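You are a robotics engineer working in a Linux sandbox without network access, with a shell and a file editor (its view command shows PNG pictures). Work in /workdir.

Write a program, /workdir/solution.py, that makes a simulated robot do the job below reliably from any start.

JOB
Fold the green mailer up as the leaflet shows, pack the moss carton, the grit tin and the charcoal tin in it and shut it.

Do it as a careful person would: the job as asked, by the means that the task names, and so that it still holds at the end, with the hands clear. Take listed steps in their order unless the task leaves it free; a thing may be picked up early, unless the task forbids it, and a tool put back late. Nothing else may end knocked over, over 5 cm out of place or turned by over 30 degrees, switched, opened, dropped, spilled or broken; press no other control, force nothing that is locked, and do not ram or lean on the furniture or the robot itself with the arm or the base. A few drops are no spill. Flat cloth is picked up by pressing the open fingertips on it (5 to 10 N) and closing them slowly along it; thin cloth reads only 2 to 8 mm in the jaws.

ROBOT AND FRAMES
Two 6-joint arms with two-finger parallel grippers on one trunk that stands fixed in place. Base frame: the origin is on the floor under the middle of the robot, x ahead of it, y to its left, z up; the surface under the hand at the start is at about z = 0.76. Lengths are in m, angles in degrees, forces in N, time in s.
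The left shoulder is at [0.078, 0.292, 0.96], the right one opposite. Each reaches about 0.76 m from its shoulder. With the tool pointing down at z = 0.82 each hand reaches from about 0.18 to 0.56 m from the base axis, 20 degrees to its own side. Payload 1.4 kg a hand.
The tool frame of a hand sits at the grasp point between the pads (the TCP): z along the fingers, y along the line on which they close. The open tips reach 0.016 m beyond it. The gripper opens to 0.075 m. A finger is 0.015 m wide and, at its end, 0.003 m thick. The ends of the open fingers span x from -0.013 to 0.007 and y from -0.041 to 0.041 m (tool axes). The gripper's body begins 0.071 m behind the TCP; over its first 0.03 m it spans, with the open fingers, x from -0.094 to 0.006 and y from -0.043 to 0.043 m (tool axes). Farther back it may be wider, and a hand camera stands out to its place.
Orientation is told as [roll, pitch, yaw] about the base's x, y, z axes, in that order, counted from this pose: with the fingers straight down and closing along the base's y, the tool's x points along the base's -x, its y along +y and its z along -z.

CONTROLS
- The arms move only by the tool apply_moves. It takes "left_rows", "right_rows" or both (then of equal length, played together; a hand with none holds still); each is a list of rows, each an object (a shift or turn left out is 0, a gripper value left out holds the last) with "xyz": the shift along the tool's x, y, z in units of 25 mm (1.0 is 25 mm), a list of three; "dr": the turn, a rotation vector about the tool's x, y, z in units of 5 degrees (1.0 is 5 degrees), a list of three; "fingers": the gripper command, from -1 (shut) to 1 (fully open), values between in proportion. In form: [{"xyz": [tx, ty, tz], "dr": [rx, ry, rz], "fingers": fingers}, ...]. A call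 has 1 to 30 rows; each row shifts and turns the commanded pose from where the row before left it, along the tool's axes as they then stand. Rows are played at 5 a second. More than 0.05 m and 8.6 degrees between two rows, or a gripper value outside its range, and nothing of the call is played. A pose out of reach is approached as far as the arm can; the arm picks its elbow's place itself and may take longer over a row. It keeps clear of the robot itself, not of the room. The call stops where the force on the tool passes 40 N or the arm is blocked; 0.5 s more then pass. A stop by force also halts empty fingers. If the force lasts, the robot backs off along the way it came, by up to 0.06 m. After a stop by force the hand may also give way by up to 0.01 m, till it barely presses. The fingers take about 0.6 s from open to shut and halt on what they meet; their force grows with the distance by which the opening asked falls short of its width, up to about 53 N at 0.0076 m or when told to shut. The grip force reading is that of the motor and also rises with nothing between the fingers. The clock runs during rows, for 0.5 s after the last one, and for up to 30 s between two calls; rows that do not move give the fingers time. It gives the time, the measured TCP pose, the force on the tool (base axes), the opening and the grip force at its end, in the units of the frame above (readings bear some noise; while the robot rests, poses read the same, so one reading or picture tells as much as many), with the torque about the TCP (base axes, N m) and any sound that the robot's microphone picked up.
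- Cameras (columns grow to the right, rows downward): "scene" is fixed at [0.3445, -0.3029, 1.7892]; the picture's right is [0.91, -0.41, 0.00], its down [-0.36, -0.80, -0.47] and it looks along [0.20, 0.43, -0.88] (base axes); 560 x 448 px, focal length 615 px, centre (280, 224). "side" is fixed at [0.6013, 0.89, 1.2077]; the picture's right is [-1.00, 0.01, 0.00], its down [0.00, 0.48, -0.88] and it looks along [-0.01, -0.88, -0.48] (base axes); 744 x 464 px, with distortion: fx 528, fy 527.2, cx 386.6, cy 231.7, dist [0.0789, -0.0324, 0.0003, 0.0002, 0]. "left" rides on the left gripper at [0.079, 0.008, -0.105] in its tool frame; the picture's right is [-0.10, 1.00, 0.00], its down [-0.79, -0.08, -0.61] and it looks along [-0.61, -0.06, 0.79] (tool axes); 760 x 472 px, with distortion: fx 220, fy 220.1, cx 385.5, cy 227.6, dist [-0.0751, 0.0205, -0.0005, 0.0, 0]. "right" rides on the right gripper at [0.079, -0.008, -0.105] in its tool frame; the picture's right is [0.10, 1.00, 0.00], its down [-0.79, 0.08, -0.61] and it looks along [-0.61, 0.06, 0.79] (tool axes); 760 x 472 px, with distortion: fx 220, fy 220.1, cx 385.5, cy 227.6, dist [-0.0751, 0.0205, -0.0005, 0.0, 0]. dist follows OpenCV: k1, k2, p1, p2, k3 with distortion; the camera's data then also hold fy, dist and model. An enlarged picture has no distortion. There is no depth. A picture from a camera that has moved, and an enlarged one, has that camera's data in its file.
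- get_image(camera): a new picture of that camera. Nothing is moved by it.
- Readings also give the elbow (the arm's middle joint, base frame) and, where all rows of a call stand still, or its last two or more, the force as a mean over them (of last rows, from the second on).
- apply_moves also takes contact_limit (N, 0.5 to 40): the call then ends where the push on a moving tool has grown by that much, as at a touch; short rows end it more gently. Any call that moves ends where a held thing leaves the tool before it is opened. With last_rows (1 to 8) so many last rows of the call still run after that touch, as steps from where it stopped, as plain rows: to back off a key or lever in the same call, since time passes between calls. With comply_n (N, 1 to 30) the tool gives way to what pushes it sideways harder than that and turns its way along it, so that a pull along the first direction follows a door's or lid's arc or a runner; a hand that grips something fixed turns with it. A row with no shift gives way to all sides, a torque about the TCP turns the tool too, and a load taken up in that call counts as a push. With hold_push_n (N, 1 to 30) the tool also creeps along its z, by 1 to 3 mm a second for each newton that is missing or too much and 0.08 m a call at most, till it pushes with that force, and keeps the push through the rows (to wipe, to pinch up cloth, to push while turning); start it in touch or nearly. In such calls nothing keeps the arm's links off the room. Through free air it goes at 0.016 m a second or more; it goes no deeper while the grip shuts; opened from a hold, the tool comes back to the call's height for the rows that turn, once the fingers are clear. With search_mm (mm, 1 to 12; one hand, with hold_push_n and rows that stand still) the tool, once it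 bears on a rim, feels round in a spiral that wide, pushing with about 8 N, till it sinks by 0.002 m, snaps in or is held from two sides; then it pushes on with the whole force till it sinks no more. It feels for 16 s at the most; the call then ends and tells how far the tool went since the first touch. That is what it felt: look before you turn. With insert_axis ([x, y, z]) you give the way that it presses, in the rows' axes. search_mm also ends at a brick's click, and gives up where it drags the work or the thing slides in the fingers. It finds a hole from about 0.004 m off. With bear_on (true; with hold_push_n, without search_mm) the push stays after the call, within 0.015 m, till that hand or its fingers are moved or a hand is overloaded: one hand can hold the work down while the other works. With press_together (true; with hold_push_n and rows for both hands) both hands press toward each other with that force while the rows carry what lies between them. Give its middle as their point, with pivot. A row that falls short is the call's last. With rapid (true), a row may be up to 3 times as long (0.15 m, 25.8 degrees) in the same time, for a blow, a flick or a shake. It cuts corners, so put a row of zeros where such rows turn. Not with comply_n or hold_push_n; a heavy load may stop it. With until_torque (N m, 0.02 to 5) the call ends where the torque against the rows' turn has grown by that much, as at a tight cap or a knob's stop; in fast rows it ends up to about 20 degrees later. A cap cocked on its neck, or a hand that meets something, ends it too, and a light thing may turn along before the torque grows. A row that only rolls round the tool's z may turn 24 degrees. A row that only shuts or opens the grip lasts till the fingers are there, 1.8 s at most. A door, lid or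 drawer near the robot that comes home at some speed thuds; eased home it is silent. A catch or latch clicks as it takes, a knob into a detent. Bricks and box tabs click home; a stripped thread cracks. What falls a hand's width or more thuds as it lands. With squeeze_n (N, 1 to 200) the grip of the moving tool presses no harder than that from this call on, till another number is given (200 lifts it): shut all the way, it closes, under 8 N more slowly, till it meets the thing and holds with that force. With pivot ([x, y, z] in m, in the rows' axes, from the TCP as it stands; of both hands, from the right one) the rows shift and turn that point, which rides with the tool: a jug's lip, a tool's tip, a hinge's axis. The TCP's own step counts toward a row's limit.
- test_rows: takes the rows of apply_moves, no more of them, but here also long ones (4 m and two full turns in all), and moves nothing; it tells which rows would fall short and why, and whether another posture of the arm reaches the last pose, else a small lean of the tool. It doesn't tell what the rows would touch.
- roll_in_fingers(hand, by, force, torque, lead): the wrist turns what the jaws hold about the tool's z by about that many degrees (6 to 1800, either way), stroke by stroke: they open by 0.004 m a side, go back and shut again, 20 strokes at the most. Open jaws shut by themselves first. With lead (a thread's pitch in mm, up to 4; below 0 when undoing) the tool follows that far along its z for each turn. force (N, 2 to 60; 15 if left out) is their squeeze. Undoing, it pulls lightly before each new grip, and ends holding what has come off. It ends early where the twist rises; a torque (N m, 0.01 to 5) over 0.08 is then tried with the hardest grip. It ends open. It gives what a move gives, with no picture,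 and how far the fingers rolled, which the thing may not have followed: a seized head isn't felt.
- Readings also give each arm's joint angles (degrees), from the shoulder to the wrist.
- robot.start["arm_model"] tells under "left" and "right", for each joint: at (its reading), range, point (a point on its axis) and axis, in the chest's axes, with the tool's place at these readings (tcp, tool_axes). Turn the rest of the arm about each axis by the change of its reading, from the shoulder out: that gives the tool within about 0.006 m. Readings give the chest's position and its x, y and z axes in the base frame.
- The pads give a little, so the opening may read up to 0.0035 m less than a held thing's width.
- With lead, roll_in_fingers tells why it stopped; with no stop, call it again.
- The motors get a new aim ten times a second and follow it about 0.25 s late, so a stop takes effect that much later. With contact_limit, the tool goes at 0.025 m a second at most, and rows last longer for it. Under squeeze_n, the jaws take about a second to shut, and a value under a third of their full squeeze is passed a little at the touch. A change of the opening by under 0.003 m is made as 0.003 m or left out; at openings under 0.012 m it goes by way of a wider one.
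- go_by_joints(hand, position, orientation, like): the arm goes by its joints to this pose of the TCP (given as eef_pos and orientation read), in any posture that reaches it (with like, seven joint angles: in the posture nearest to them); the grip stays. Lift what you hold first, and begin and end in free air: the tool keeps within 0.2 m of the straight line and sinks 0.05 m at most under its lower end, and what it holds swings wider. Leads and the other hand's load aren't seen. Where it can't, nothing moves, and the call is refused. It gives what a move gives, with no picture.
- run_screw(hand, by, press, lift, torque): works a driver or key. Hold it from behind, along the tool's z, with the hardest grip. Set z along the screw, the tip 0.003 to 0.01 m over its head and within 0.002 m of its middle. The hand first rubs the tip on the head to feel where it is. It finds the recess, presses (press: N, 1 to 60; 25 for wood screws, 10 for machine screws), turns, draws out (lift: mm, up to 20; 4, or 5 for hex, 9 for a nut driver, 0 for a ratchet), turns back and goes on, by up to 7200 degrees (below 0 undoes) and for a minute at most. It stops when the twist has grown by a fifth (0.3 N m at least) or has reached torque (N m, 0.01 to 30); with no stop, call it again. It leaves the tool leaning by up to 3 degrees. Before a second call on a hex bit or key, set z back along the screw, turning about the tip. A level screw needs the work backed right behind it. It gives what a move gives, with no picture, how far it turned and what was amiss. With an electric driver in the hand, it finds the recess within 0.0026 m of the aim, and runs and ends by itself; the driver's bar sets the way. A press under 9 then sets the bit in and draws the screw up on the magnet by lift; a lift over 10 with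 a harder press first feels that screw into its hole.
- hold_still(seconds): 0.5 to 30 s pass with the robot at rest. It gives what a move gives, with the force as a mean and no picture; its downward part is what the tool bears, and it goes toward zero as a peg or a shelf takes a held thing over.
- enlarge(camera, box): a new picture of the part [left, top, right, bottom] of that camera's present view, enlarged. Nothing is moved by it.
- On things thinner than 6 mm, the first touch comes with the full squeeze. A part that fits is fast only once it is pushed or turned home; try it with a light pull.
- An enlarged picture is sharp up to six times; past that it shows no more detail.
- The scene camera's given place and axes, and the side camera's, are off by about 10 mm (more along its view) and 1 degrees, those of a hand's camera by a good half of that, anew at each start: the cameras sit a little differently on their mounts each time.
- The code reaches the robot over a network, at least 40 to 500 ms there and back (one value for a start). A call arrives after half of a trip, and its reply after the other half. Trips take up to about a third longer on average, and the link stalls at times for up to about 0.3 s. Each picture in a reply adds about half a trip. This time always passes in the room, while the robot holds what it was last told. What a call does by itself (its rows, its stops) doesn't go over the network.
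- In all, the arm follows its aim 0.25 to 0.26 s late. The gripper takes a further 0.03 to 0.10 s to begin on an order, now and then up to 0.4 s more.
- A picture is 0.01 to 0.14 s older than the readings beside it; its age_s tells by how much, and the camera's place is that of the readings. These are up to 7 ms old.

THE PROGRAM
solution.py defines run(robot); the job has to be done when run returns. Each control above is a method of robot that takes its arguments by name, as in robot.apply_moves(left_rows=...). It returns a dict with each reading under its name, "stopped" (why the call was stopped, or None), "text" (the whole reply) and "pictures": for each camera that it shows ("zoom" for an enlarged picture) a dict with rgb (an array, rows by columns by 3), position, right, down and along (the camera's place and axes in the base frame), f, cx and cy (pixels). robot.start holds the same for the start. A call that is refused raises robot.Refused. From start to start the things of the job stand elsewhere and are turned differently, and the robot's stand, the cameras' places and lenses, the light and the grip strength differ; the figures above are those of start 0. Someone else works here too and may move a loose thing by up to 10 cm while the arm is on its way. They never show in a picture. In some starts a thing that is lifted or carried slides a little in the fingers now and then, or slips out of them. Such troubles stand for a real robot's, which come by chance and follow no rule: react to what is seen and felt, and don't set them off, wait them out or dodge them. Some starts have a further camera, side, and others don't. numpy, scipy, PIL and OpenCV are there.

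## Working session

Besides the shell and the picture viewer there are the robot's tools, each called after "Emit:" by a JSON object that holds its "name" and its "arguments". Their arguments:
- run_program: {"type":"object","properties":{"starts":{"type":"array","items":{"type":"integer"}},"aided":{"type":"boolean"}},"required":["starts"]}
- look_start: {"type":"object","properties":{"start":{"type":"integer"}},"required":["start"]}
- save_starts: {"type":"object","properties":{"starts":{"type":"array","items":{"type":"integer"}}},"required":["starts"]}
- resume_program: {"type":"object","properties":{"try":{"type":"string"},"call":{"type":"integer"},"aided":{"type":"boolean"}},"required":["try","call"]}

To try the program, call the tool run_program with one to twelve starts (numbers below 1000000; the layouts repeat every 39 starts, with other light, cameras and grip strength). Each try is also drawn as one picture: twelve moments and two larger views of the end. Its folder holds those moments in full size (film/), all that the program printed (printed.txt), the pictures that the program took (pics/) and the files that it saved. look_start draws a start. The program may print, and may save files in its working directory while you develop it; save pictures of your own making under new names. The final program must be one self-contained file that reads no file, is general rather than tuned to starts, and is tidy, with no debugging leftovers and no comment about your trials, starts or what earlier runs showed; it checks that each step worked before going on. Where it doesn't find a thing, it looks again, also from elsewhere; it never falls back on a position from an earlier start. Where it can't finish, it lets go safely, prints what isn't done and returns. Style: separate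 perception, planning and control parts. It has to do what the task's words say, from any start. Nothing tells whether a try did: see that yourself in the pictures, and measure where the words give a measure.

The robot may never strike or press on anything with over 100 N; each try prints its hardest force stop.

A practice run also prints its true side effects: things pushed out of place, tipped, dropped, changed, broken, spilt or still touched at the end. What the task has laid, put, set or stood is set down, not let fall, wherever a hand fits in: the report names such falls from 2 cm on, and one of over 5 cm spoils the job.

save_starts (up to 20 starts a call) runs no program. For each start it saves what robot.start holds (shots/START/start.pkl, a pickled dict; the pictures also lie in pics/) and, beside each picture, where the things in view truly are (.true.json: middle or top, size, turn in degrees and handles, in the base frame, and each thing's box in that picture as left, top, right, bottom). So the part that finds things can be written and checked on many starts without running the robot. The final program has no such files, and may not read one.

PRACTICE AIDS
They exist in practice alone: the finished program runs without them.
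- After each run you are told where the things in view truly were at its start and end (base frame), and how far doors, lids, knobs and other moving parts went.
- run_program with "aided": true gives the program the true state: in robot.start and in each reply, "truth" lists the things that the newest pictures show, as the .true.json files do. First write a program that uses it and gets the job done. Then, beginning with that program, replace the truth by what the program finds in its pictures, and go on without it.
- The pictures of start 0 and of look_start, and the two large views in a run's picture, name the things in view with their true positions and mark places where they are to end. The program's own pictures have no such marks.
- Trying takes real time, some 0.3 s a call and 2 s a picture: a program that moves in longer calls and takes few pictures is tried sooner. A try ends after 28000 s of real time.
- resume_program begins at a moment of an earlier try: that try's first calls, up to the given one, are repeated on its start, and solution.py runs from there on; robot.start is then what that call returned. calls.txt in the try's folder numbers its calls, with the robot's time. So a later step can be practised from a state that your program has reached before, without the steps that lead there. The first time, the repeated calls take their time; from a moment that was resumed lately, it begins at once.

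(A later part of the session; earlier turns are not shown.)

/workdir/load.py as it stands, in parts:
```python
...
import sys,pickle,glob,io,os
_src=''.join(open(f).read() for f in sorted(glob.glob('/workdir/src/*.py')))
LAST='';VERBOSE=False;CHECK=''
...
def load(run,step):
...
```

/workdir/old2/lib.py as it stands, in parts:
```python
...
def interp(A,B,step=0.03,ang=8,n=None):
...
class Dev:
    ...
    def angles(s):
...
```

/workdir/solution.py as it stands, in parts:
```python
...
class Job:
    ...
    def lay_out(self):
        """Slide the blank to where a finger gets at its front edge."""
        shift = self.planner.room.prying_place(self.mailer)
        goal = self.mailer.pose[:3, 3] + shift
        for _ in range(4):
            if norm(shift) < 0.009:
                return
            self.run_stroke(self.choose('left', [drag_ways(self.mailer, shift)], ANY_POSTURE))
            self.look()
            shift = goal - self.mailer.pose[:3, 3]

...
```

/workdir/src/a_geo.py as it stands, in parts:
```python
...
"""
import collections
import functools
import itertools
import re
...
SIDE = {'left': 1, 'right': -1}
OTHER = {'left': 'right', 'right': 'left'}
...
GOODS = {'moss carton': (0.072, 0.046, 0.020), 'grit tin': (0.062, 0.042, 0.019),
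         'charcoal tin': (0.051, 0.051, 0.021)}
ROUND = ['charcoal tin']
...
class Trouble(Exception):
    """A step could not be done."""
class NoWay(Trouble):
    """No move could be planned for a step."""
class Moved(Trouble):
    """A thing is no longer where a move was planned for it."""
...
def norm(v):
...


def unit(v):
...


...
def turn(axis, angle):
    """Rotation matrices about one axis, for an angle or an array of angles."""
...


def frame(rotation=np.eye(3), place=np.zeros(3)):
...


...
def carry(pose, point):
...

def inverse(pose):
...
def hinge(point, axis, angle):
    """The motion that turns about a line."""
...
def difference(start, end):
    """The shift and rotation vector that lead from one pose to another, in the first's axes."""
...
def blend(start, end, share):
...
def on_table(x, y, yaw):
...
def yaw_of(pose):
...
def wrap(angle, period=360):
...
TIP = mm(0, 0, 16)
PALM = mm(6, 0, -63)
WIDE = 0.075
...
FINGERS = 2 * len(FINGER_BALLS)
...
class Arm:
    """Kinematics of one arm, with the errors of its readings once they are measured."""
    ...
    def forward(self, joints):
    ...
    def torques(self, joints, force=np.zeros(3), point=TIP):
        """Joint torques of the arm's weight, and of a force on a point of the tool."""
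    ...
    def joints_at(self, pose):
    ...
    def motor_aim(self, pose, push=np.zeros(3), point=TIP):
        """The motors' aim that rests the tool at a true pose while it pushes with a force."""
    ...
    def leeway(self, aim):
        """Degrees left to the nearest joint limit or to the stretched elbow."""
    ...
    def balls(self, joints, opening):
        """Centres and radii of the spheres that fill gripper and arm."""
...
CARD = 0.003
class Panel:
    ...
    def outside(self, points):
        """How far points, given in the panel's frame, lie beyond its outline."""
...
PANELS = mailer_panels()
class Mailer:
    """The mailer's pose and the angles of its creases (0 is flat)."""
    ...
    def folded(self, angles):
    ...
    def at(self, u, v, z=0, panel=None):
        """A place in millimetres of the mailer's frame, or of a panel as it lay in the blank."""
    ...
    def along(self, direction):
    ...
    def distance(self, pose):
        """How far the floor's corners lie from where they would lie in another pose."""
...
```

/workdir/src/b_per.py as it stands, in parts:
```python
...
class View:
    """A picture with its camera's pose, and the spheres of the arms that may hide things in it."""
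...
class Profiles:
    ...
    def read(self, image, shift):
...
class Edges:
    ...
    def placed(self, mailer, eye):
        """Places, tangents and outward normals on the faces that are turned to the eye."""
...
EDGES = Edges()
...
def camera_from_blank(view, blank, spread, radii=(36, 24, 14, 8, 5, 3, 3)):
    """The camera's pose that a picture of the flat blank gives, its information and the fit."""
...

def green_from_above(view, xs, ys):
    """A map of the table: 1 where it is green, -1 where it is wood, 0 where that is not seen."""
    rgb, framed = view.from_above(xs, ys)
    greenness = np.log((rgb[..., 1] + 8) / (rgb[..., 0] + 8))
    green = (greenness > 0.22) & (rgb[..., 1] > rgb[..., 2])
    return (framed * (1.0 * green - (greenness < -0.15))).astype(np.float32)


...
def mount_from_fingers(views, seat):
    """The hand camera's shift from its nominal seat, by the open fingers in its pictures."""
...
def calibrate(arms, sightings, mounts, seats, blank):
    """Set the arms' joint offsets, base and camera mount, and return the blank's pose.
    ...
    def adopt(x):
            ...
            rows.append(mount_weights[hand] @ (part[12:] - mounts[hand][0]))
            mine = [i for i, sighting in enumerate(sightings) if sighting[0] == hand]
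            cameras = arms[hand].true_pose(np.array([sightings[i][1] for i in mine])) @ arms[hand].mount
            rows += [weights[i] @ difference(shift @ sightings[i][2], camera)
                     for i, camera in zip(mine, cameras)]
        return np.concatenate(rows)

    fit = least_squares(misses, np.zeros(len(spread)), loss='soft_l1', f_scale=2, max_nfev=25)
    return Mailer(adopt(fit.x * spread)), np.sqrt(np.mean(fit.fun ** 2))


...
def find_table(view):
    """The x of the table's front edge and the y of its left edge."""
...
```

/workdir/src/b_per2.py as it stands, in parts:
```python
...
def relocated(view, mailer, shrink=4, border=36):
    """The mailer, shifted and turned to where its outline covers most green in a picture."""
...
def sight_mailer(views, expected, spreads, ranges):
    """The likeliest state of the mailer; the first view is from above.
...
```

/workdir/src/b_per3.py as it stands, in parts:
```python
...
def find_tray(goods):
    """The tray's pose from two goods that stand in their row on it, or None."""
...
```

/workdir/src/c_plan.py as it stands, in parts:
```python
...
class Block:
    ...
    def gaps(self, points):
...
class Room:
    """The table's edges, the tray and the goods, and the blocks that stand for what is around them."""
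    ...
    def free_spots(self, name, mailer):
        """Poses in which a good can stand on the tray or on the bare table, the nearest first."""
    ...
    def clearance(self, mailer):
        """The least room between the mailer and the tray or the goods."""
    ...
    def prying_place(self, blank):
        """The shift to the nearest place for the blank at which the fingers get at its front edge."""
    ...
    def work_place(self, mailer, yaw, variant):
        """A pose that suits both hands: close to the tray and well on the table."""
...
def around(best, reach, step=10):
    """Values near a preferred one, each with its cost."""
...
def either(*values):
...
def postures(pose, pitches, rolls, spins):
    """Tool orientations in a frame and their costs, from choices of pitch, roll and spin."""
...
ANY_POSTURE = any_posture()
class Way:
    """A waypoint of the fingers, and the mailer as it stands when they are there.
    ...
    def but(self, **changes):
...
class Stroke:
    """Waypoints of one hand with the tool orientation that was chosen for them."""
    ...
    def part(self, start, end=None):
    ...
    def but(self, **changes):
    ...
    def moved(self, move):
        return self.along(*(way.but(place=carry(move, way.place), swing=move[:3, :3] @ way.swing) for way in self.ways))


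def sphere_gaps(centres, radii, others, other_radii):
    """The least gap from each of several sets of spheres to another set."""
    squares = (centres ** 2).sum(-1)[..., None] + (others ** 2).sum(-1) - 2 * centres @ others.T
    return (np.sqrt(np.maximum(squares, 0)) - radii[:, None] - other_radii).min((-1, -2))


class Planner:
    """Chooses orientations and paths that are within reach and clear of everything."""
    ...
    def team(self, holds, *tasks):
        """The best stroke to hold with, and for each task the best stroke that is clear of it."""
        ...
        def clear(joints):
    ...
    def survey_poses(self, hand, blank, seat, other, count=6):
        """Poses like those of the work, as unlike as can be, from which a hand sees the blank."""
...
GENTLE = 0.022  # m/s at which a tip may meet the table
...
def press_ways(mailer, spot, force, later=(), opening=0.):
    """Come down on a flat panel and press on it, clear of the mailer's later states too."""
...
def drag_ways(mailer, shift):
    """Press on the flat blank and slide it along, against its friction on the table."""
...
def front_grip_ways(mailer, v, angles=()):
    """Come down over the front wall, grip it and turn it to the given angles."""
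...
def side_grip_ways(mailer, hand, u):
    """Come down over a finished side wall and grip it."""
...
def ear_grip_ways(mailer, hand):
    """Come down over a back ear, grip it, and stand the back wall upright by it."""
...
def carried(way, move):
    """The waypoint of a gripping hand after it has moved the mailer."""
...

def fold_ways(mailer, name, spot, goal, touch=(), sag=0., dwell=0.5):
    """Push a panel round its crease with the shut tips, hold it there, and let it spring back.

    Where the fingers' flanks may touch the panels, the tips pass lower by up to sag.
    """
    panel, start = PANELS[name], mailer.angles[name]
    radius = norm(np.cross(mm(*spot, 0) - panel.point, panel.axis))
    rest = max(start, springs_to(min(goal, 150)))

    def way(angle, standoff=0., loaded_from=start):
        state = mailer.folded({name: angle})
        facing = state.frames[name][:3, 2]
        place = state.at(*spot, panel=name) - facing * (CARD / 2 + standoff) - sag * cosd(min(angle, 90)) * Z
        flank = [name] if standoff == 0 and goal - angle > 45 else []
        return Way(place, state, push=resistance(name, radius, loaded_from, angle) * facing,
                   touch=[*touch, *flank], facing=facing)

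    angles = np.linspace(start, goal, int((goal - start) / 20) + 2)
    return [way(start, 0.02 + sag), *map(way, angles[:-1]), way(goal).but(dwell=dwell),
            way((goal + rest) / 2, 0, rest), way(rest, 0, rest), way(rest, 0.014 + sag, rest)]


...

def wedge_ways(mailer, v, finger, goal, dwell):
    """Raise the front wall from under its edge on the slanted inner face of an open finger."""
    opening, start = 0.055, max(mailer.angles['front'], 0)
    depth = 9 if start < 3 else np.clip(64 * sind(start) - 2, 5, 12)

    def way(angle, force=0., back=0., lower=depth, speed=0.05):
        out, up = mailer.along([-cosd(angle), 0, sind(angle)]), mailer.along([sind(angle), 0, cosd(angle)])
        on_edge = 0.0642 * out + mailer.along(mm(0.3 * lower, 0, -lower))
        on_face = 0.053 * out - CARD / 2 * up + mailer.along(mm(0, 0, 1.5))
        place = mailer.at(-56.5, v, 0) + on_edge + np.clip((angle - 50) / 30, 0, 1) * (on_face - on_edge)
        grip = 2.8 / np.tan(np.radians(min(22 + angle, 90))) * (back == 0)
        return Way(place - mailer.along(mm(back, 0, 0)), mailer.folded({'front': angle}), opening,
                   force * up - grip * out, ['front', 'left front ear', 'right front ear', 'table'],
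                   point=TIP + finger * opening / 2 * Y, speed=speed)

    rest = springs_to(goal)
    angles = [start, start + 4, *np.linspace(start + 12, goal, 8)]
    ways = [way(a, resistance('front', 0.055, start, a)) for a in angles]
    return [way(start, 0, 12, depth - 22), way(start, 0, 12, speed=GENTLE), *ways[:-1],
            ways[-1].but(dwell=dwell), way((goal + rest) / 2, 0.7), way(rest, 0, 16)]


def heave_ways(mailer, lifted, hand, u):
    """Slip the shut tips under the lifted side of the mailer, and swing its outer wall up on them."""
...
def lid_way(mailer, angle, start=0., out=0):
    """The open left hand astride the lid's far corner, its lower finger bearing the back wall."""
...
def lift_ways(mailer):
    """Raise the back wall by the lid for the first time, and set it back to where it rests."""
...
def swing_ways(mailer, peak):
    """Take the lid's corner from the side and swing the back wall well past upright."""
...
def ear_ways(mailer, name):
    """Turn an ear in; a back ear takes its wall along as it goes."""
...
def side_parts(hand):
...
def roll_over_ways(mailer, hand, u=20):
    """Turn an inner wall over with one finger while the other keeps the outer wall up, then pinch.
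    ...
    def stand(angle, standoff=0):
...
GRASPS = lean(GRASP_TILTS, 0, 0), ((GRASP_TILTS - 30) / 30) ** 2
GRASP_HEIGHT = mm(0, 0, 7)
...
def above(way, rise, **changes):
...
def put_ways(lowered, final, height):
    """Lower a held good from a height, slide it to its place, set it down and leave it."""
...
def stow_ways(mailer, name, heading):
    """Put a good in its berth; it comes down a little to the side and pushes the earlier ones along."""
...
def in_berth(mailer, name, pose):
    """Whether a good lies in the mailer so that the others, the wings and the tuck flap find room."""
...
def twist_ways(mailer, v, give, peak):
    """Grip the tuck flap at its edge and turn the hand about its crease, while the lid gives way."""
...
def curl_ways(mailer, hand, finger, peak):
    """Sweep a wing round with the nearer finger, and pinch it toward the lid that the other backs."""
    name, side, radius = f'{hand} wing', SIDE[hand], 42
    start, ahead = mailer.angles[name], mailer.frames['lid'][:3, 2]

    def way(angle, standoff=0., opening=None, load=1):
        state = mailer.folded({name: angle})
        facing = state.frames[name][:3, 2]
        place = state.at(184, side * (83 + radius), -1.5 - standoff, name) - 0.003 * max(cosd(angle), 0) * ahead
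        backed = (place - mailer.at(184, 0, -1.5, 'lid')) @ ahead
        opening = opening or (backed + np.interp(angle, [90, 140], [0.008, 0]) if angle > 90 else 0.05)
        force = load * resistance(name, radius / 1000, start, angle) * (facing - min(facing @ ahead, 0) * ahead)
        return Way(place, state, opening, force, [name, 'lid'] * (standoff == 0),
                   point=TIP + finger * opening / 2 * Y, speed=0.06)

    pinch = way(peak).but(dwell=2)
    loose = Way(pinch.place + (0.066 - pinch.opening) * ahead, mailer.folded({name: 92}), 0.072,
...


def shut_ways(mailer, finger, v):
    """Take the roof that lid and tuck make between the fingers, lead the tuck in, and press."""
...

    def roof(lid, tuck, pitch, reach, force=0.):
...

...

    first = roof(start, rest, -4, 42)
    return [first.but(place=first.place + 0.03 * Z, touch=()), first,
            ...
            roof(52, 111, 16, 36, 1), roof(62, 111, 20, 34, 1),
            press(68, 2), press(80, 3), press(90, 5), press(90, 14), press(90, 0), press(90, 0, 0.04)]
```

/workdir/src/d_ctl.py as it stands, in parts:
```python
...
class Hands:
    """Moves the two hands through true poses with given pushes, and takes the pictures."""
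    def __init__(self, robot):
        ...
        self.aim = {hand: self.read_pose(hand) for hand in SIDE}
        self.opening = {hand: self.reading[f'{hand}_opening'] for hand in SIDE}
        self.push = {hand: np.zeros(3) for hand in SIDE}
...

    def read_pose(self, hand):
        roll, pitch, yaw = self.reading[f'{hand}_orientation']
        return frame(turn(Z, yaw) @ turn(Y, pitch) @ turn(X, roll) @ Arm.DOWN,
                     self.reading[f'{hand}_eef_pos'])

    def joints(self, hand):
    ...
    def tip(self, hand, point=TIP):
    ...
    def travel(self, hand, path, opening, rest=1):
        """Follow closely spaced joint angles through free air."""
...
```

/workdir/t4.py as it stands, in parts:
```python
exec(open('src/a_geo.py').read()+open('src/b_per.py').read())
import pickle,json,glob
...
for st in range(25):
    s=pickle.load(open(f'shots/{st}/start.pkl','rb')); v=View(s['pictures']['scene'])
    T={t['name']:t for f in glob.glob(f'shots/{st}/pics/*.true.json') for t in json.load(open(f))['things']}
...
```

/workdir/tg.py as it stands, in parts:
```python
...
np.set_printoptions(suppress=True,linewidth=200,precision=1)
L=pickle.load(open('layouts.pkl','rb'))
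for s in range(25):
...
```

```bash
cd /workdir; python3 - <<'E'
s=open('src/c_plan.py').read()
a=s.index("    first = roof(start, rest, -4, 42)")
s=s[:a]+'''    home = [press(90, 5), press(90, 14).but(dwell=0.5), press(90, 0), press(90, 0, 0.04)]
    if start > 62:
        return [press(start, 0, 0.03), press(start, 1), *home]
    leading = [(24, 106, -2, 40, 1.5), (40, 108, 8, 38, 1), (52, 111, 16, 36, 1), (62, 111, 20, 34, 1)]
    pitch = np.interp(start, [15, 62], [-4, 20])
    first = roof(start, rest, pitch, 42)
    return [above(first, 0.03, touch=()), first,
            *(roof(start, max(rest, tuck), pitch, 42, force) for tuck, force in ((72, 1), (90, 2.2))),
            roof(start + 6, 104, pitch - 2, 42, 2.5), *(roof(*stage) for stage in leading if stage[0] > start + 6),
            press(68, 2), press(80, 3), *home]
'''
s=s.replace("press(90, 14).but(dwell=0.5)","press(90, 14)")
open('src/c_plan.py','w').write(s)
E
cat > src/d_work.py <<'E'


PARK = {'left': frame(Arm.DOWN, [0.30, 0.37, 1.02]), 'right': frame(Arm.DOWN, [0.30, -0.35, 1.02])}
LOOKOUTS = [(0.30, 0.35, 1.02), (0.40, 0.17, 1.02), (0.36, 0.47, 1.02), (0.30, 0.08, 1.04)]  # x, y to its own side, z
CREASE_RANGES = {'front': (0, 110), 'back': (0, 100), 'lid': (-10, 92), 'tuck': (0, 110)} | {
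    f'{hand} {part}': span for hand in SIDE for part, span in (
        ('front ear', (-50, 100)), ('back ear', (-20, 100)), ('outer', (0, 90)), ('top', (0, 100)),
        ('inner', (0, 100)), ('wing', (0, 110)))}

Hold = collections.namedtuple('Hold', 'kind stroke way')


class Worker:
    """Keeps track of how things stand, and takes the hands to their work and away from it."""

    def __init__(self, robot):
        self.hands = Hands(robot)
        self.arms = self.hands.arms
        start = {name: View(picture) for name, picture in robot.start['pictures'].items()}
        self.seats = {hand: inverse(self.hands.read_pose(hand)) @ start[hand].pose for hand in SIDE}
        self.scene, self.views = start['scene'], []
        self.planner = Planner(self.arms, Room(*find_table(self.scene)))
        self.mailer = Mailer(on_table(5, 0, 0))
        self.hold = None
        self.worked, self.latched = set(), set()

    @property
    def room(self):
        return self.planner.room

    # Looking

    def survey(self):
        """Find the blank, and measure the arms and cameras against it."""
        for hand in SIDE:
            self.park(hand)
        blank = self.find_blank()
        sightings, mounts = [], {}
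        for hand in SIDE:
            views = []
            for pose in self.planner.survey_poses(hand, blank, self.seats[hand], self.hands.balls(OTHER[hand])):
                self.go(hand, pose, WIDE, rest=2)
                views.append(self.hands.view(hand))
                camera, information, fit = camera_from_blank(views[-1], blank, [0.02] * 3 + [3] * 3)
                if fit > 0.5:
                    sightings.append((hand, self.hands.read_pose(hand), camera, information))
            mounts[hand] = mount_from_fingers(views[:3], self.seats[hand])
            self.park(hand)
            before, self.scene = self.scene, self.hands.view('scene')
            if blank_shift(before, self.scene, blank) > 0.003:
                raise Moved('the blank has been moved')
            if sum(sighting[0] == hand for sighting in sightings) < 4:
                raise Trouble(f'the {hand} camera does not see the blank')
        self.mailer = calibrate(self.arms, sightings, mounts, self.seats, blank)
        self.scene.pose = self.hands.cameras['scene'] = camera_from_blank(
            self.scene, self.mailer, [0.015] * 3 + [1.5] * 3, (14, 8, 5, 3, 2))[0]
        self.planner.room = Room(*find_table(self.scene))

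    def find_blank(self):
        for _ in self.lookouts(SIDE):
            self.scene = self.hands.view('scene')
            blank, share = find_blank([self.scene])
            if share > 0.5:
                return blank
        raise Trouble('the flat mailer is not to be seen')

    def lookouts(self, hands):
        """Take hands to one place after another, from which they see and at which they hide other things."""
        for index, place in enumerate(LOOKOUTS):
            for hand in hands:
                if index == 0:
                    self.park(hand)
                elif index < 3 or hand == 'right':
                    self.go(hand, frame(Arm.DOWN, np.multiply(place, [1, SIDE[hand], 1])), rest=2)
            yield

    def close_up(self, place, half=110):
        """An enlarged picture from the scene camera."""
        reach, size = np.array([half, 0.8 * half]), np.array(self.scene.rgb.shape[1::-1])
        middle = np.clip(self.scene.pixels(place), reach, size - reach).round()
        return self.hands.view('scene', np.r_[middle - reach, middle + reach].astype(int).tolist())

    def spreads(self):
        """By how much each crease that is still free may be off its expected angle."""
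        fixed = [name for hand in self.latched for name in side_parts(hand)]
        spreads = {name: 4 if name in ('back', 'lid') else 6 if name in self.worked else 2.5
                   for name in self.mailer.angles if name not in fixed}
        return spreads | ({'front': 2, 'back': 2} if self.latched else {})

    def look(self, *changed):
        """Fit the mailer's state to new pictures; the named creases may be at any angle."""
        self.worked.update(changed)
        spreads = self.spreads()

        def sight(expected, names):
            return sight_mailer(self.views, expected, spreads, {
                name: span for name, span in CREASE_RANGES.items() if name in names and spreads.get(name, 0) > 2})

        self.views = [self.close_up(self.mailer.at(40, 0, 60)), *map(self.hands.view, SIDE)]
        sighting = sight(self.mailer, changed)
        if sighting.agreement < 0.55:
            moved = self.mailer if self.hold else relocated(self.hands.view('scene'), self.mailer, 2, 60)
            self.views[0] = self.close_up(moved.at(40, 0, 60))
            sighting = max(sighting, sight(moved, self.worked), key=lambda result: result.agreement)
        if sighting.agreement < 0.35:
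            raise Trouble('the mailer is not seen as it should be')
        self.mailer = sighting.mailer

    def find_goods(self):
        """Find the goods and their tray; goods that are known to be in the mailer may stay unseen."""
        room, views, found = self.room, [], {}
        for _ in self.lookouts(['right']):
            views += [self.hands.view('scene'), self.hands.view('right'), *self.views[:2]]
            for name, rough in find_goods(views, room, self.mailer).items():
                pose, sureness = locate_good(views, name, rough, room, self.mailer)
                if sureness > 0.3:
                    found[name] = pose
            unseen = [name for name in GOODS if name not in found and not self.inside(name)]
            tray = find_tray(found)
            if not unseen and (tray is not None or room.tray is not None):
                break
        room.goods.update(found)
        room.tray = room.tray if tray is None else tray
        if unseen:
            raise Trouble(f'the {unseen[0]} is not to be seen')

    def inside(self, name):
        pose = self.room.goods.get(name)
        return pose is not None and PANELS['floor'].outside(carry(inverse(self.mailer.pose), pose[:3, 3])) < -0.015

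    # Choosing

    def options(self, hand, variants, choices, alone=False):
        """The strokes for variants of waypoints, best first; unless alone, clear of the other arm as it stands."""
        other = None if alone else self.hands.balls(OTHER[hand])
        strokes = [stroke for rank, ways in enumerate(variants)
                   for stroke in self.planner.strokes(hand, ways, (choices[0], choices[1] + 0.5 * rank), other)]
        return ranked(strokes)

    def finger_options(self, hand, build, pitches, rolls, alone=False):
        """The strokes that one finger leads, with the fingers one behind the other and either in front."""
        other = None if alone else self.hands.balls(OTHER[hand])
        return ranked([stroke for finger in (-1, 1) for ways in build(finger) for stroke in self.planner.strokes(
            hand, ways, postures(self.mailer.pose, pitches, rolls, either(90 * finger)), other)])

    # Moving

    def go(self, hand, pose, opening=None, rest=1, load=0.):
        """Take a hand to a pose through free air."""
        opening = self.hands.opening[hand] if opening is None else opening
        start, goal = self.hands.joints(hand), self.arms[hand].joints_at(pose)
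        other = self.hands.balls(OTHER[hand])
        if not sphere_gaps(*self.arms[hand].balls(goal, opening), *other) > Planner.APART / 2:
            raise NoWay(f'the {hand} hand cannot get there')
        for width in (opening, self.hands.opening[hand]):
            path = self.planner.path(hand, start, goal, width, self.mailer, other, load)
            if path is not None:
                return self.hands.travel(hand, path, width, rest)
        raise NoWay(f'the {hand} hand finds no free way')

    def parked(self, hand):
        return norm(self.hands.tip(hand) - carry(PARK[hand], TIP)) < 0.03

    def park(self, hand):
        if not self.parked(hand):
            self.go(hand, PARK[hand], rest=2)

    def approach(self, stroke):
        """Go to the start of a stroke, and make sure that a loose mailer is still where it was."""
        self.go(stroke.hand, stroke.poses[0], stroke.ways[0].opening)
        if self.hold is None:
            planned = self.mailer
            self.look()
            if self.mailer.distance(planned.pose) > 0.009:
                raise Moved('the mailer has been moved')
            self.mailer = planned

    def perform(self, stroke, *changed):
        self.approach(stroke)
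        self.worked.update(changed)
        self.hands.run(stroke)
        self.mailer = stroke.ways[-1].mailer
        self.look(*changed)

    # Holding

    def holds(self, kind, hand):
        return self.hold is not None and (self.hold.kind, self.hold.stroke.hand) == (kind, hand)

    def press_on(self, kind, stroke):
        self.approach(stroke)
        self.hands.follow(stroke.part(1, 4))
        self.hold = Hold(kind, stroke, stroke.ways[3])

    def grip(self, kind, stroke, moves=0):
        """Take hold of a wall, and make the stroke's first moves with it."""
        self.approach(stroke)
        self.hands.follow(stroke.part(0, 2))
        self.hands.grip(stroke.hand, 0)
        if not 0.0008 < self.hands.width(stroke.hand) < 0.0135:
            raise Trouble(f'the {stroke.hand} hand has not got hold of the wall')
        self.hands.follow(stroke.part(2, 3 + moves))
        self.hold = Hold(kind, stroke, stroke.ways[2 + moves])
        self.mailer = self.hold.way.mailer

    def tilt(self, move=np.eye(4)):
        """Move the gripped mailer away from where it stands, or back there."""
        self.hands.follow(self.hold.stroke.along(carried(self.hold.way, move).but(speed=0.04)))

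    def bear_down(self, force=12):
        self.hands.follow(self.hold.stroke.along(self.hold.way.but(push=-force * Z, speed=0.04)))

    def turn_front(self, angle):
        """Turn the front wall in the hand that grips it."""
        way = self.hold.way
        move = hinge(way.mailer.at(-56.5, 0, 1.5), way.mailer.along(Y), angle - way.mailer.angles['front'])
        self.hold = self.hold._replace(way=carried(way, move).but(mailer=way.mailer.folded({'front': angle})))
        self.mailer = self.mailer.folded({'front': angle})
        self.tilt()

    def let_go(self):
        """Take the load off, open the fingers, and leave the way the hand came."""
        _, stroke, way = self.hold
        first, second = stroke.ways[:2]
        loose = Way(way.place, way.mailer, first.opening, facing=way.facing, swing=way.swing)
        if self.hands.push[stroke.hand].any():
            self.hands.follow(stroke.along(loose.but(opening=way.opening, speed=0.05)), rest=1)
        if loose.opening != way.opening:
            self.hands.grip(stroke.hand, loose.opening, 3)
        self.hold = None
        back = way.swing @ first.swing.T @ (first.place - second.place)
        self.hands.follow(stroke.along(loose.but(place=way.place + back, facing=0 * Z)), rest=0)

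    def release(self):
        """Take both hands away from the mailer, the one that holds it last, and look at it."""
        if self.hold is not None:
            self.park(OTHER[self.hold.stroke.hand])
            self.let_go()
        if not all(map(self.parked, SIDE)):
            self.withdraw()
            self.look()

    def withdraw(self):
        """Park both hands; a hand that finds no way first draws back a little."""
        for attempt, hand in itertools.product(range(5), SIDE):
            try:
                self.park(hand)
            except Trouble:
                if attempt:
                    pose = self.hands.pose(hand)
                    self.hands.ease(hand, frame(place=0.04 * unit(Z - pose[:3, 2])) @ pose)

    def recover(self):
        """After a mishap: let go of everything, take both hands away, and see how things stand."""
        self.hold = None
        for hand in SIDE:
            self.hands.slacken(hand)
        with contextlib.suppress(Trouble):
            self.look(*self.worked)
        self.withdraw()
        for _ in self.lookouts(SIDE):
            with contextlib.suppress(Trouble):
                self.look(*self.worked)
                return self.withdraw()
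        raise Trouble('the mailer is not to be seen')
E
cat > src/e_job.py <<'E'


# ======================================================================================
# The job
# ======================================================================================

Step = collections.namedtuple('Step', 'goal measure wanted needed action')


class Job(Worker):
    """The leaflet's steps, each with the measure that tells whether it has been done."""

    TRIES = 6

    def __init__(self, robot):
        super().__init__(robot)
        self.surveyed = self.goods_known = False
        self.station, self.variant, self.stowed = None, 0, dict.fromkeys(GOODS, 0)
        do = functools.partial

        def fold(goal, name, wanted, needed, action):
            return Step(goal, lambda: self.mailer.angles[name], wanted, needed, action)

        def side(hand):
            return [fold(f'raise the {hand} side wall', f'{hand} outer', 25, 15, do(self.raise_side, hand)),
                    Step(f'lock the {hand} inner wall', lambda: hand in self.latched, 1, 1, do(self.roll_over, hand))]

        self.steps = [
            Step('find the mailer and the goods', lambda: self.surveyed, 1, 1, self.take_stock),
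            fold('raise the front wall', 'front', 55, 40, self.raise_front),
            Step('set the mailer where both hands reach it', self.at_station, 1, 1, self.set_out),
            fold('lift the lid', 'back', 15, 10, self.lift_back),
            fold('raise the back wall', 'back', 55, 40, self.swing_back),
            fold('stand the front wall upright', 'front', 81, 62, self.overbend),
            *(fold(f'turn the {name} in', name, 64, 45, do(self.turn_ear, name))
              for name in (f'{hand} {end} ear' for hand in SIDE for end in ('front', 'back'))),
            *side('right'), *side('left'),
            Step('find the goods', lambda: self.goods_known, 1, 1, self.check_goods),
            *(Step(f'pack the {name}', do(self.stowed.get, name), 2, 1, do(self.pack, name)) for name in GOODS),
            fold('bend the tuck flap', 'tuck', 40, 25, self.bend_tuck),
            *(fold(f'bend the {hand} wing', f'{hand} wing', 79, 68, do(self.curl_wing, hand)) for hand in ('right', 'left')),
            fold('shut the lid', 'lid', 87, 84, self.shut)]

    def work(self):
        """Always do the first step that is not done; one that is nearly done is tried twice at most."""
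        tries, furthest = collections.Counter(), 0
        while True:
            due = [index for index, step in enumerate(self.steps) if step.measure() < (
                step.wanted if index >= furthest and tries[index] < 2 else step.needed)]
            if not due:
                return
            index, furthest = due[0], max(furthest, due[0])
            if tries[index] >= self.TRIES:
                raise Trouble(f'could not {self.steps[index].goal}')
            tries[index] += self.attempt(self.steps[index])

    def attempt(self, step):
        """Do a step, and tidy up if it goes wrong. Returns for how much of a try that counts."""
        try:
            step.action()
            return 1
        except Trouble as trouble:
            print(f'While trying to {step.goal}: {trouble}.')
            if isinstance(trouble, NoWay) and self.station is not None:
                self.station, self.variant = None, self.variant + 1
            self.goods_known = min(self.stowed.values()) > 0 and self.goods_known
            with contextlib.suppress(Trouble):
                self.recover() if self.surveyed else self.withdraw()
            return 0.4 if isinstance(trouble, Moved) else 1

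    def undone(self):
        return [step.goal for step in self.steps if step.measure() < step.needed]

    # The blank

    def take_stock(self):
        if not self.hands.cameras:
            self.survey()
        self.look()
        self.find_goods()
        self.surveyed = True

    def lay_out(self):
        """Slide the blank to where a finger gets at its front edge."""
        shift = self.room.prying_place(self.mailer)
        goal = self.mailer.pose[:3, 3] + shift
        for _ in range(4):
            if norm(shift) < 0.009:
                break
            self.perform(first_of(lambda hand: self.options(hand, [drag_ways(self.mailer, shift)], ANY_POSTURE), SIDE)[0])
            shift = goal - self.mailer.pose[:3, 3]
        self.release()

    def floor_holds(self, hand, later, spots, force):
        variants = [press_ways(self.mailer, (u, SIDE[hand] * v), force, later) for u, v in spots]
        return self.options(hand, variants, ANY_POSTURE, alone=True)

    def edge_options(self, hand, build, pitches, alone=False):
        return self.finger_options(hand, lambda finger: [build(self.mailer, SIDE[hand] * v, finger) for v in (28, 50)],
                                   pitches, around(0, 20, 5), alone)

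    def lever(self, hands):
        """Bend the flat front wall up so far that a finger gets under it."""
        stroke = first_of(lambda hand: self.edge_options(hand, lever_ways, either(2.5)), hands)[0]
        self.approach(stroke)
        self.hands.follow(stroke.part(0, 4))
        self.hands.grip(stroke.hand, 0, 6, squeeze_n=12)
        self.hands.follow(stroke.part(4, 9), rest=4)
        self.hands.follow(stroke.part(9), squeeze_n=200)
        self.mailer = stroke.ways[-1].mailer
        self.look('front')

    def wedge_team(self, force, hand):
        works = self.edge_options(hand, wedge_ways, around(22, 3, 3), alone=True)
        spots = itertools.product((12, 24), (0, 20, 45))
        return self.planner.team(self.floor_holds(OTHER[hand], [self.mailer.folded({'front': 135})], spots, force), works)

    def raise_front(self):
        self.release()
        if self.mailer.angles['front'] < 15:
            self.lay_out()
        hands = ['left', 'right'][::1 if yaw_of(self.mailer.pose) < 25 else -1]
        for _ in range(2):
            if self.mailer.angles['front'] < 5:
                self.lever(hands)
        self.release()
        hold, work = first_of(lambda choice: self.wedge_team(*choice), itertools.product((22, 17, 13), hands))
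        self.press_on('floor', hold)
        self.look()
        self.perform(work.moved(self.mailer.pose @ inverse(work.ways[0].mailer.pose)), 'front')

    def wall_grips(self, hand, angles=(), moves=(), spots=(30, 55), slant=25):
        """Strokes that grip the front wall, turn it to angles, and make moves with the mailer."""
        variants = [front_grip_ways(self.mailer, SIDE[hand] * v, angles) for v in spots]
        return self.options(hand, [ways + [carried(ways[-1], move) for move in moves] for ways in variants],
                            postures(self.mailer.pose, either(0), around(-SIDE[hand] * slant, 30, 5), either(-90, 90)))

    def at_station(self):
        return self.station is not None and (self.hold is not None or self.mailer.distance(self.station) < 0.06)

    def set_out(self):
        """Take the mailer by its front wall and slide it to a good place."""
        self.release()
        station = self.room.work_place(self.mailer, 0 if self.latched else 12, self.variant)
        for _ in range(2):
            if self.mailer.distance(station) > 0.015:
                moves = slide(self.mailer.pose, station)
                self.grip('carry', first_of(lambda hand: self.wall_grips(hand, moves=moves), ('right', 'left'))[0], len(moves))
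                self.let_go()
                self.look()
        self.station = station

    # Back wall, front wall and ears

    def lid_postures(self):
        return postures(self.mailer.pose, around(15, 30), around(-54, 12, 4), around(0, 30))

    def lift_back(self):
        """Tip the blank so that the left hand gets astride the lid, then lift the lid against a held floor."""
        self.release()
        flat, roll = self.mailer, rolled(self.mailer, 'left', 11, 130)
        slip = [lid_way(flat, 0, out=out).but(mailer=flat.moved(roll @ flat.pose)) for out in (42, -4)]
        works = self.options('left', [slip + lift_ways(flat)], self.lid_postures(), alone=True)
        spots = ((20, 20), (20, 45), (-10, 20), (20, 65), (-10, 65), (-25, 65))
        press, work = self.planner.team(self.floor_holds('right', [flat.folded({'back': 84})], spots, 15), works)
        self.grip('front', self.planner.team(self.wall_grips('right', moves=[roll]), [work.part(0, 2)])[0])
        self.approach(work)
        self.tilt(roll)
        self.hands.follow(work.part(0, 2))
        self.tilt()
        self.let_go()
        self.mailer = flat
        self.go('right', press.poses[0], 0)
        self.hands.follow(press.part(1, 4))
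        self.hold = Hold('floor', press, press.ways[3])
        self.look()
        self.worked.update(['back', 'lid'])
        self.hands.run(work.along(*lift_ways(flat.moved(self.mailer.pose))))
        self.mailer = self.mailer.folded({'back': 30})
        self.let_go()
        self.look('back')

    def side_holds(self):
        """Strokes that press the right side wall on the table, clear of the front and back walls as they swing."""
        later = [self.mailer.folded({name: angle}) for name, angle in (
            ('back', 100), ('back', 135), ('front', 110), ('front', 140), ('front', 165))]
        variants = [press_ways(self.mailer, (u, -v), 16, later) for u in (-15, 5) for v in (150, 180)]
        return self.options('right', variants, postures(
            self.mailer.pose, around(10, 30, 15), around(30, 20), around(0, 90, 30)), alone=True)

    def hold_side(self):
        if not self.holds('side', 'right'):
            if self.hold is not None:
                self.release()
            self.press_on('side', self.side_holds()[0])
            self.look()

    def swing_back(self):
        self.hold_side()
        work = first_of(lambda peak: self.options('left', [swing_ways(self.mailer, peak)], self.lid_postures()), (134, 128, 122))[0]
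        self.perform(work, 'back')

    def overbend(self):
        self.hold_side()
        variants = [fold_ways(self.mailer, 'front', (-110, v), 162, sag=0.012, dwell=12) for v in (25, -25)]
        self.perform(self.options('left', variants, ANY_POSTURE)[0], 'front', 'left front ear', 'right front ear')

    def hold_upright(self, hand):
        """Grip the front wall, hold it upright and press the mailer on the table by it."""
        if not self.holds('upright', hand):
            self.release()
            moves = [rolled(self.mailer, 'right', 13, 110)] if hand == 'left' else []
            self.grip('upright', self.wall_grips(hand, (90,), moves, (45, 30), 32)[0], 1)
            self.bear_down()
            self.look()

    def turn_ear(self, name):
        hand = name.split()[0]
        self.hold_upright(OTHER[hand])
        choices = postures(self.mailer.pose, around(15, 18, 6), around(-SIDE[hand] * 32, 18, 6), around(SIDE[hand] * 65, 48, 12))
        self.perform(self.options(hand, [ear_ways(self.mailer, name)], choices)[0], name, *['back'] * ('back' in name))

    # Side walls

    def hold_right_wall(self):
        """Grip the finished right wall, and slide the mailer by it to where the left hand has room."""
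        if not self.holds('wall', 'right'):
            self.release()
            station = self.room.work_place(self.mailer, 0, self.variant)
            moves = slide(self.mailer.pose, station)
            moves.append(moves[-1] @ rolled(self.mailer, 'left', 13, 95))
            variants = [side_grip_ways(self.mailer, 'right', u) for u in (0, -10, 10, 20)]
            grips = self.options('right', [ways + [carried(ways[-1], move) for move in moves] for ways in variants],
                                 postures(self.mailer.pose, around(45, 15, 5), either(0), either(0)))
            self.grip('wall', grips[0], len(moves) - 1)
            self.station = station
            self.look()

    def raise_side(self, hand):
        """Tip the mailer so that a hand gets under its side, and swing the outer wall up."""
        if hand == 'right':
            self.hold_upright('left')
            self.turn_front(87)
        else:
            self.hold_right_wall()
        roll = rolled(self.mailer, hand, 13, 110 if hand == 'right' else 95)
        lifted = self.mailer.moved(roll @ self.mailer.pose)
        work = self.options(hand, [heave_ways(self.mailer, lifted, hand, u) for u in (0, -10, 10)], postures(
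            self.mailer.pose, around(10, 30), around(-SIDE[hand] * 50, 10, 5), around(0, 30, 15)))[0]
        self.approach(work)
        self.tilt(roll)
        self.hands.follow(work.part(0, 2))
        self.tilt()
        self.bear_down()
        self.worked.update(side_parts(hand))
        self.hands.follow(work.part(2))
        self.mailer = self.mailer.folded({f'{hand} outer': 40})
        if hand == 'right':
            self.turn_front(90)
            self.bear_down()
        self.look(f'{hand} outer')

    def hold_back_ear(self):
        """Stand the back wall upright by its left ear, so that the right inner wall passes the ears."""
        choices = postures(self.mailer.pose, around(40, 15, 5), either(0), either(0))
        self.grip('ear', self.options('left', [ear_grip_ways(self.mailer, 'left')], choices)[0], 2)
        self.bear_down(8)

    def roll_over(self, hand):
        if hand == 'right':
            self.hold_upright('left')
        else:
            self.hold_right_wall()
            self.bear_down()
        ears = {f'{hand} {end} ear': 90 for end in ('front', 'back')}
        work = self.options(hand, [roll_over_ways(self.mailer.folded(ears), hand)],
                            postures(self.mailer.pose, either(44), either(0), either(0)))[0]
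        self.approach(work)
        self.hands.follow(work.part(0, 8))
        self.mailer = self.mailer.folded(ears | {f'{hand} outer': 88, f'{hand} top': 65, f'{hand} inner': 35})
        if hand == 'right':
            self.let_go()
            self.look()
            self.hold_back_ear()
        self.look()
        work = work.along(*roll_over_ways(self.mailer, hand))
        self.hands.follow(work.part(8, -1))
        clicks = self.latch(work.part(-1))
        self.hands.follow(work.along(above(work.ways[-1], 0.07, opening=0.03, speed=0.08)))
        if clicks:
            self.latched.add(hand)
            self.mailer = self.mailer.folded(dict.fromkeys(side_parts(hand), 90) | {'front': 89, 'back': 90})
            self.release()
        else:
            raise Trouble('the tabs have not clicked into their slots')

    def latch(self, pinch):
        """Pinch a rolled wall and press on it with the palm till both tabs click. Returns the clicks heard."""
        hands, hand, way, before = self.hands, pinch.hand, pinch.ways[0], self.hands.clicks
        hands.follow(pinch, rest=4)
        if hands.width(hand) > 0.0115:
            deep = above(way, -0.007, swing=turn(self.mailer.along(Y), 14))
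            hands.follow(pinch.along(way.but(opening=0.04), deep.but(opening=0.04), deep), rest=4)
        low = way.but(place=carry(pinch.poses[0], PALM) + 0.001 * Z, point=PALM, opening=0.0125, speed=0.06)
        hands.grip(hand, low.opening, 2)
        hands.follow(pinch.along(low.but(speed=GENTLE)), rest=0)
        for force in (18, 23, 12, 20, 15, 23):
            hands.follow(pinch.along(low.but(push=-force * Z)))
            if hands.clicks < before + 2:
                hands.grip(hand, 0.006, 4)
                hands.grip(hand, low.opening, 2)
            hands.follow(pinch.along(low.but(push=-25 * Z)))
            if hands.clicks >= before + 2:
                break
            hands.follow(pinch.along(low.but(speed=0.08)))
        hands.follow(pinch.along(low.but(speed=0.12, opening=0.016), way.but(opening=0.03)))
        return hands.clicks - before

    # Packing

    def check_goods(self):
        self.release()
        self.find_goods()
        for name, pose in self.room.goods.items():
            self.stowed[name] = self.inside(name) * 1 + (self.inside(name) and in_berth(self.mailer, name, pose))
        self.goods_known = True

    def grasps(self, hand, variants):
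        """The best stroke for each tilt of the tool against a good."""
        other = self.hands.balls(OTHER[hand])
        strokes = ranked([stroke for ways in variants for stroke in self.planner.strokes(hand, ways, GRASPS, other)])
        return {stroke.rotation.tobytes(): stroke for stroke in strokes[::-1]}

    def picks(self, hand, name, pose, build=pick_ways):
        return self.grasps(hand, [build(self.mailer, name, pose @ frame(turn(Z, spin)))
                                  for spin in range(0, 360, 20 if name in ROUND else 180)])

    def plan_packing(self, hand, name):
        """Strokes that pick a good up and stow it, or else set it down where it can be picked up so."""
        headings = -SIDE[hand] * np.arange(25, 56, 5) if name in ROUND else [0]
        stows = self.grasps(hand, [stow_ways(self.mailer, name, heading) for heading in headings])
        picks = self.picks(hand, name, self.room.goods[name])
        with contextlib.suppress(NoWay):
            return *matching(picks, stows), True
        for spot in itertools.islice(self.room.free_spots(name, self.mailer), 40):
            with contextlib.suppress(NoWay):
                matching(self.picks(hand, name, spot), stows)
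                return *matching(picks, self.picks(hand, name, spot, set_down_ways)), False
        raise NoWay(f'the {name} is out of reach')

    def pack(self, name):
        self.release()
        pick, put, stowing = first_of(lambda hand: self.plan_packing(hand, name), ('right', 'left'))
        pick = self.pick_up(name, pick)
        try:
            self.hands.follow(pick.part(2).but(opening=0))
            self.put_down(name, put, stowing)
        except Trouble:
            if self.hands.laden and self.hands.width(pick.hand) > 0.03:
                self.put_down(name, pick.along(*put_ways(*[pick.ways[1].but(opening=GOODS[name][1])] * 2, 0.05)), False)
            raise
        finally:
            self.hands.laden = False
        self.check_goods()

    def pick_up(self, name, pick):
        """Look at a good from just above it and grip it. Returns the stroke as it was corrected."""
        hand, planned = pick.hand, self.room.goods[name]
        self.go(hand, pick.poses[0], pick.ways[0].opening, rest=2)
        pose, sureness = locate_good([self.hands.view(hand)], name, planned, self.room, self.mailer)
        shift = (pose - planned)[:3, 3]
        if sureness < 0.15 or norm(shift) > 0.016 or abs(wrap(yaw_of(pose) - yaw_of(planned), 180)) > 15:
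            raise Moved(f'the {name} has been moved')
        pick = pick.moved(frame(place=shift))
        self.hands.follow(pick.part(0, 2))
        self.hands.grip(hand, 0, 7, squeeze_n=20)
        if abs(self.hands.width(hand) - GOODS[name][1]) > 0.008:
            raise Trouble(f'the fingers have missed the {name}')
        self.hands.laden = True
        del self.room.goods[name]
        return pick

    def put_down(self, name, put, stowing):
        hand = put.hand
        for _ in range(3):
            self.go(hand, put.poses[0], 0, load=0.03)
            planned = self.mailer.pose
            if stowing:
                self.look()
                put = put.moved(self.mailer.pose @ inverse(planned))
            if self.mailer.distance(planned) < 0.009:
                break
        if self.hands.width(hand) < 0.03:
            raise Trouble(f'the {name} has slipped out of the fingers')
        self.hands.follow(put.part(0, 3).but(opening=0))
        self.hands.follow(put.part(3, 5).but(opening=0))
        self.hands.laden = False
        self.hands.grip(hand, put.ways[5].opening, 3, squeeze_n=200)
        self.room.goods[name] = frame(put.ways[4].swing, put.ways[4].place - GRASP_HEIGHT)
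        self.hands.follow(put.part(6))

    # Closing

    def hold_rim(self, hand):
        """Grip the finished front wall and press the mailer on the table by it."""
        if not self.holds('rim', hand):
            self.release()
            self.room.goods.clear()
            self.grip('rim', self.wall_grips(hand, spots=(20, 10, 30), slant=35)[0])
            self.bear_down()
            self.look()

    def bend_tuck(self):
        self.hold_rim('left')
        variants = [twist_ways(self.mailer, v, give, peak) for give, peak in ((18, 110), (22, 108), (22, 102)) for v in (-40, -10)]
        work = self.options('right', variants, postures(self.mailer.pose, either(0), around(30, 30, 5), either(-90, 90)))[0]
        self.approach(work)
        self.hands.follow(work.part(0, 2))
        self.hands.grip('right', 0)
        if self.hands.width('right') < 0.0008:
            raise Trouble('the fingers have missed the tuck flap')
        self.worked.update(['tuck', 'lid'])
        self.hands.follow(work.part(2, 9), rest=6)
        self.hands.follow(work.part(9, 11))
        self.hands.grip('right', work.ways[-1].opening, 3)
        self.hands.follow(work.part(12))
        self.mailer = work.ways[-1].mailer
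        self.look('lid', 'tuck')

    def curl_wing(self, hand):
        self.hold_rim(OTHER[hand])
        work = self.finger_options(hand, lambda finger: [curl_ways(self.mailer, hand, finger, 160)],
                                   around(0, 10), around(-SIDE[hand] * 68, 16, 4))[0]
        self.approach(work)
        self.worked.add(f'{hand} wing')
        self.hands.follow(work.part(0, 6))
        self.hands.follow(work.part(6, 10), rest=8)
        self.hands.follow(work.part(10))
        self.mailer = work.ways[-1].mailer
        self.look(f'{hand} wing')

    def shut(self):
        self.release()
        work = first_of(lambda hand: self.finger_options(
            hand, lambda finger: [shut_ways(self.mailer, finger, SIDE[hand] * v) for v in (10, 35)],
            either(0), around(-SIDE[hand] * 20, 20, 5)), ('right', 'left'))[0]
        self.approach(work)
        for index in range(len(work.ways)):
            self.hands.follow(work.part(index, index + 1), rest=1 if index < len(work.ways) - 3 else 3)
        self.mailer = work.ways[-1].mailer
        self.withdraw()
        self.look('lid', 'tuck')


def run(robot):
    job = Job(robot)
    try:
        job.work()
    except Trouble as trouble:
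        print(f'Giving up: {trouble}. Not done: {"; ".join(job.undone())}.')
    with contextlib.suppress(Trouble):
        job.release()
E
python3 - <<'E'
s=open('src/a_geo.py').read()
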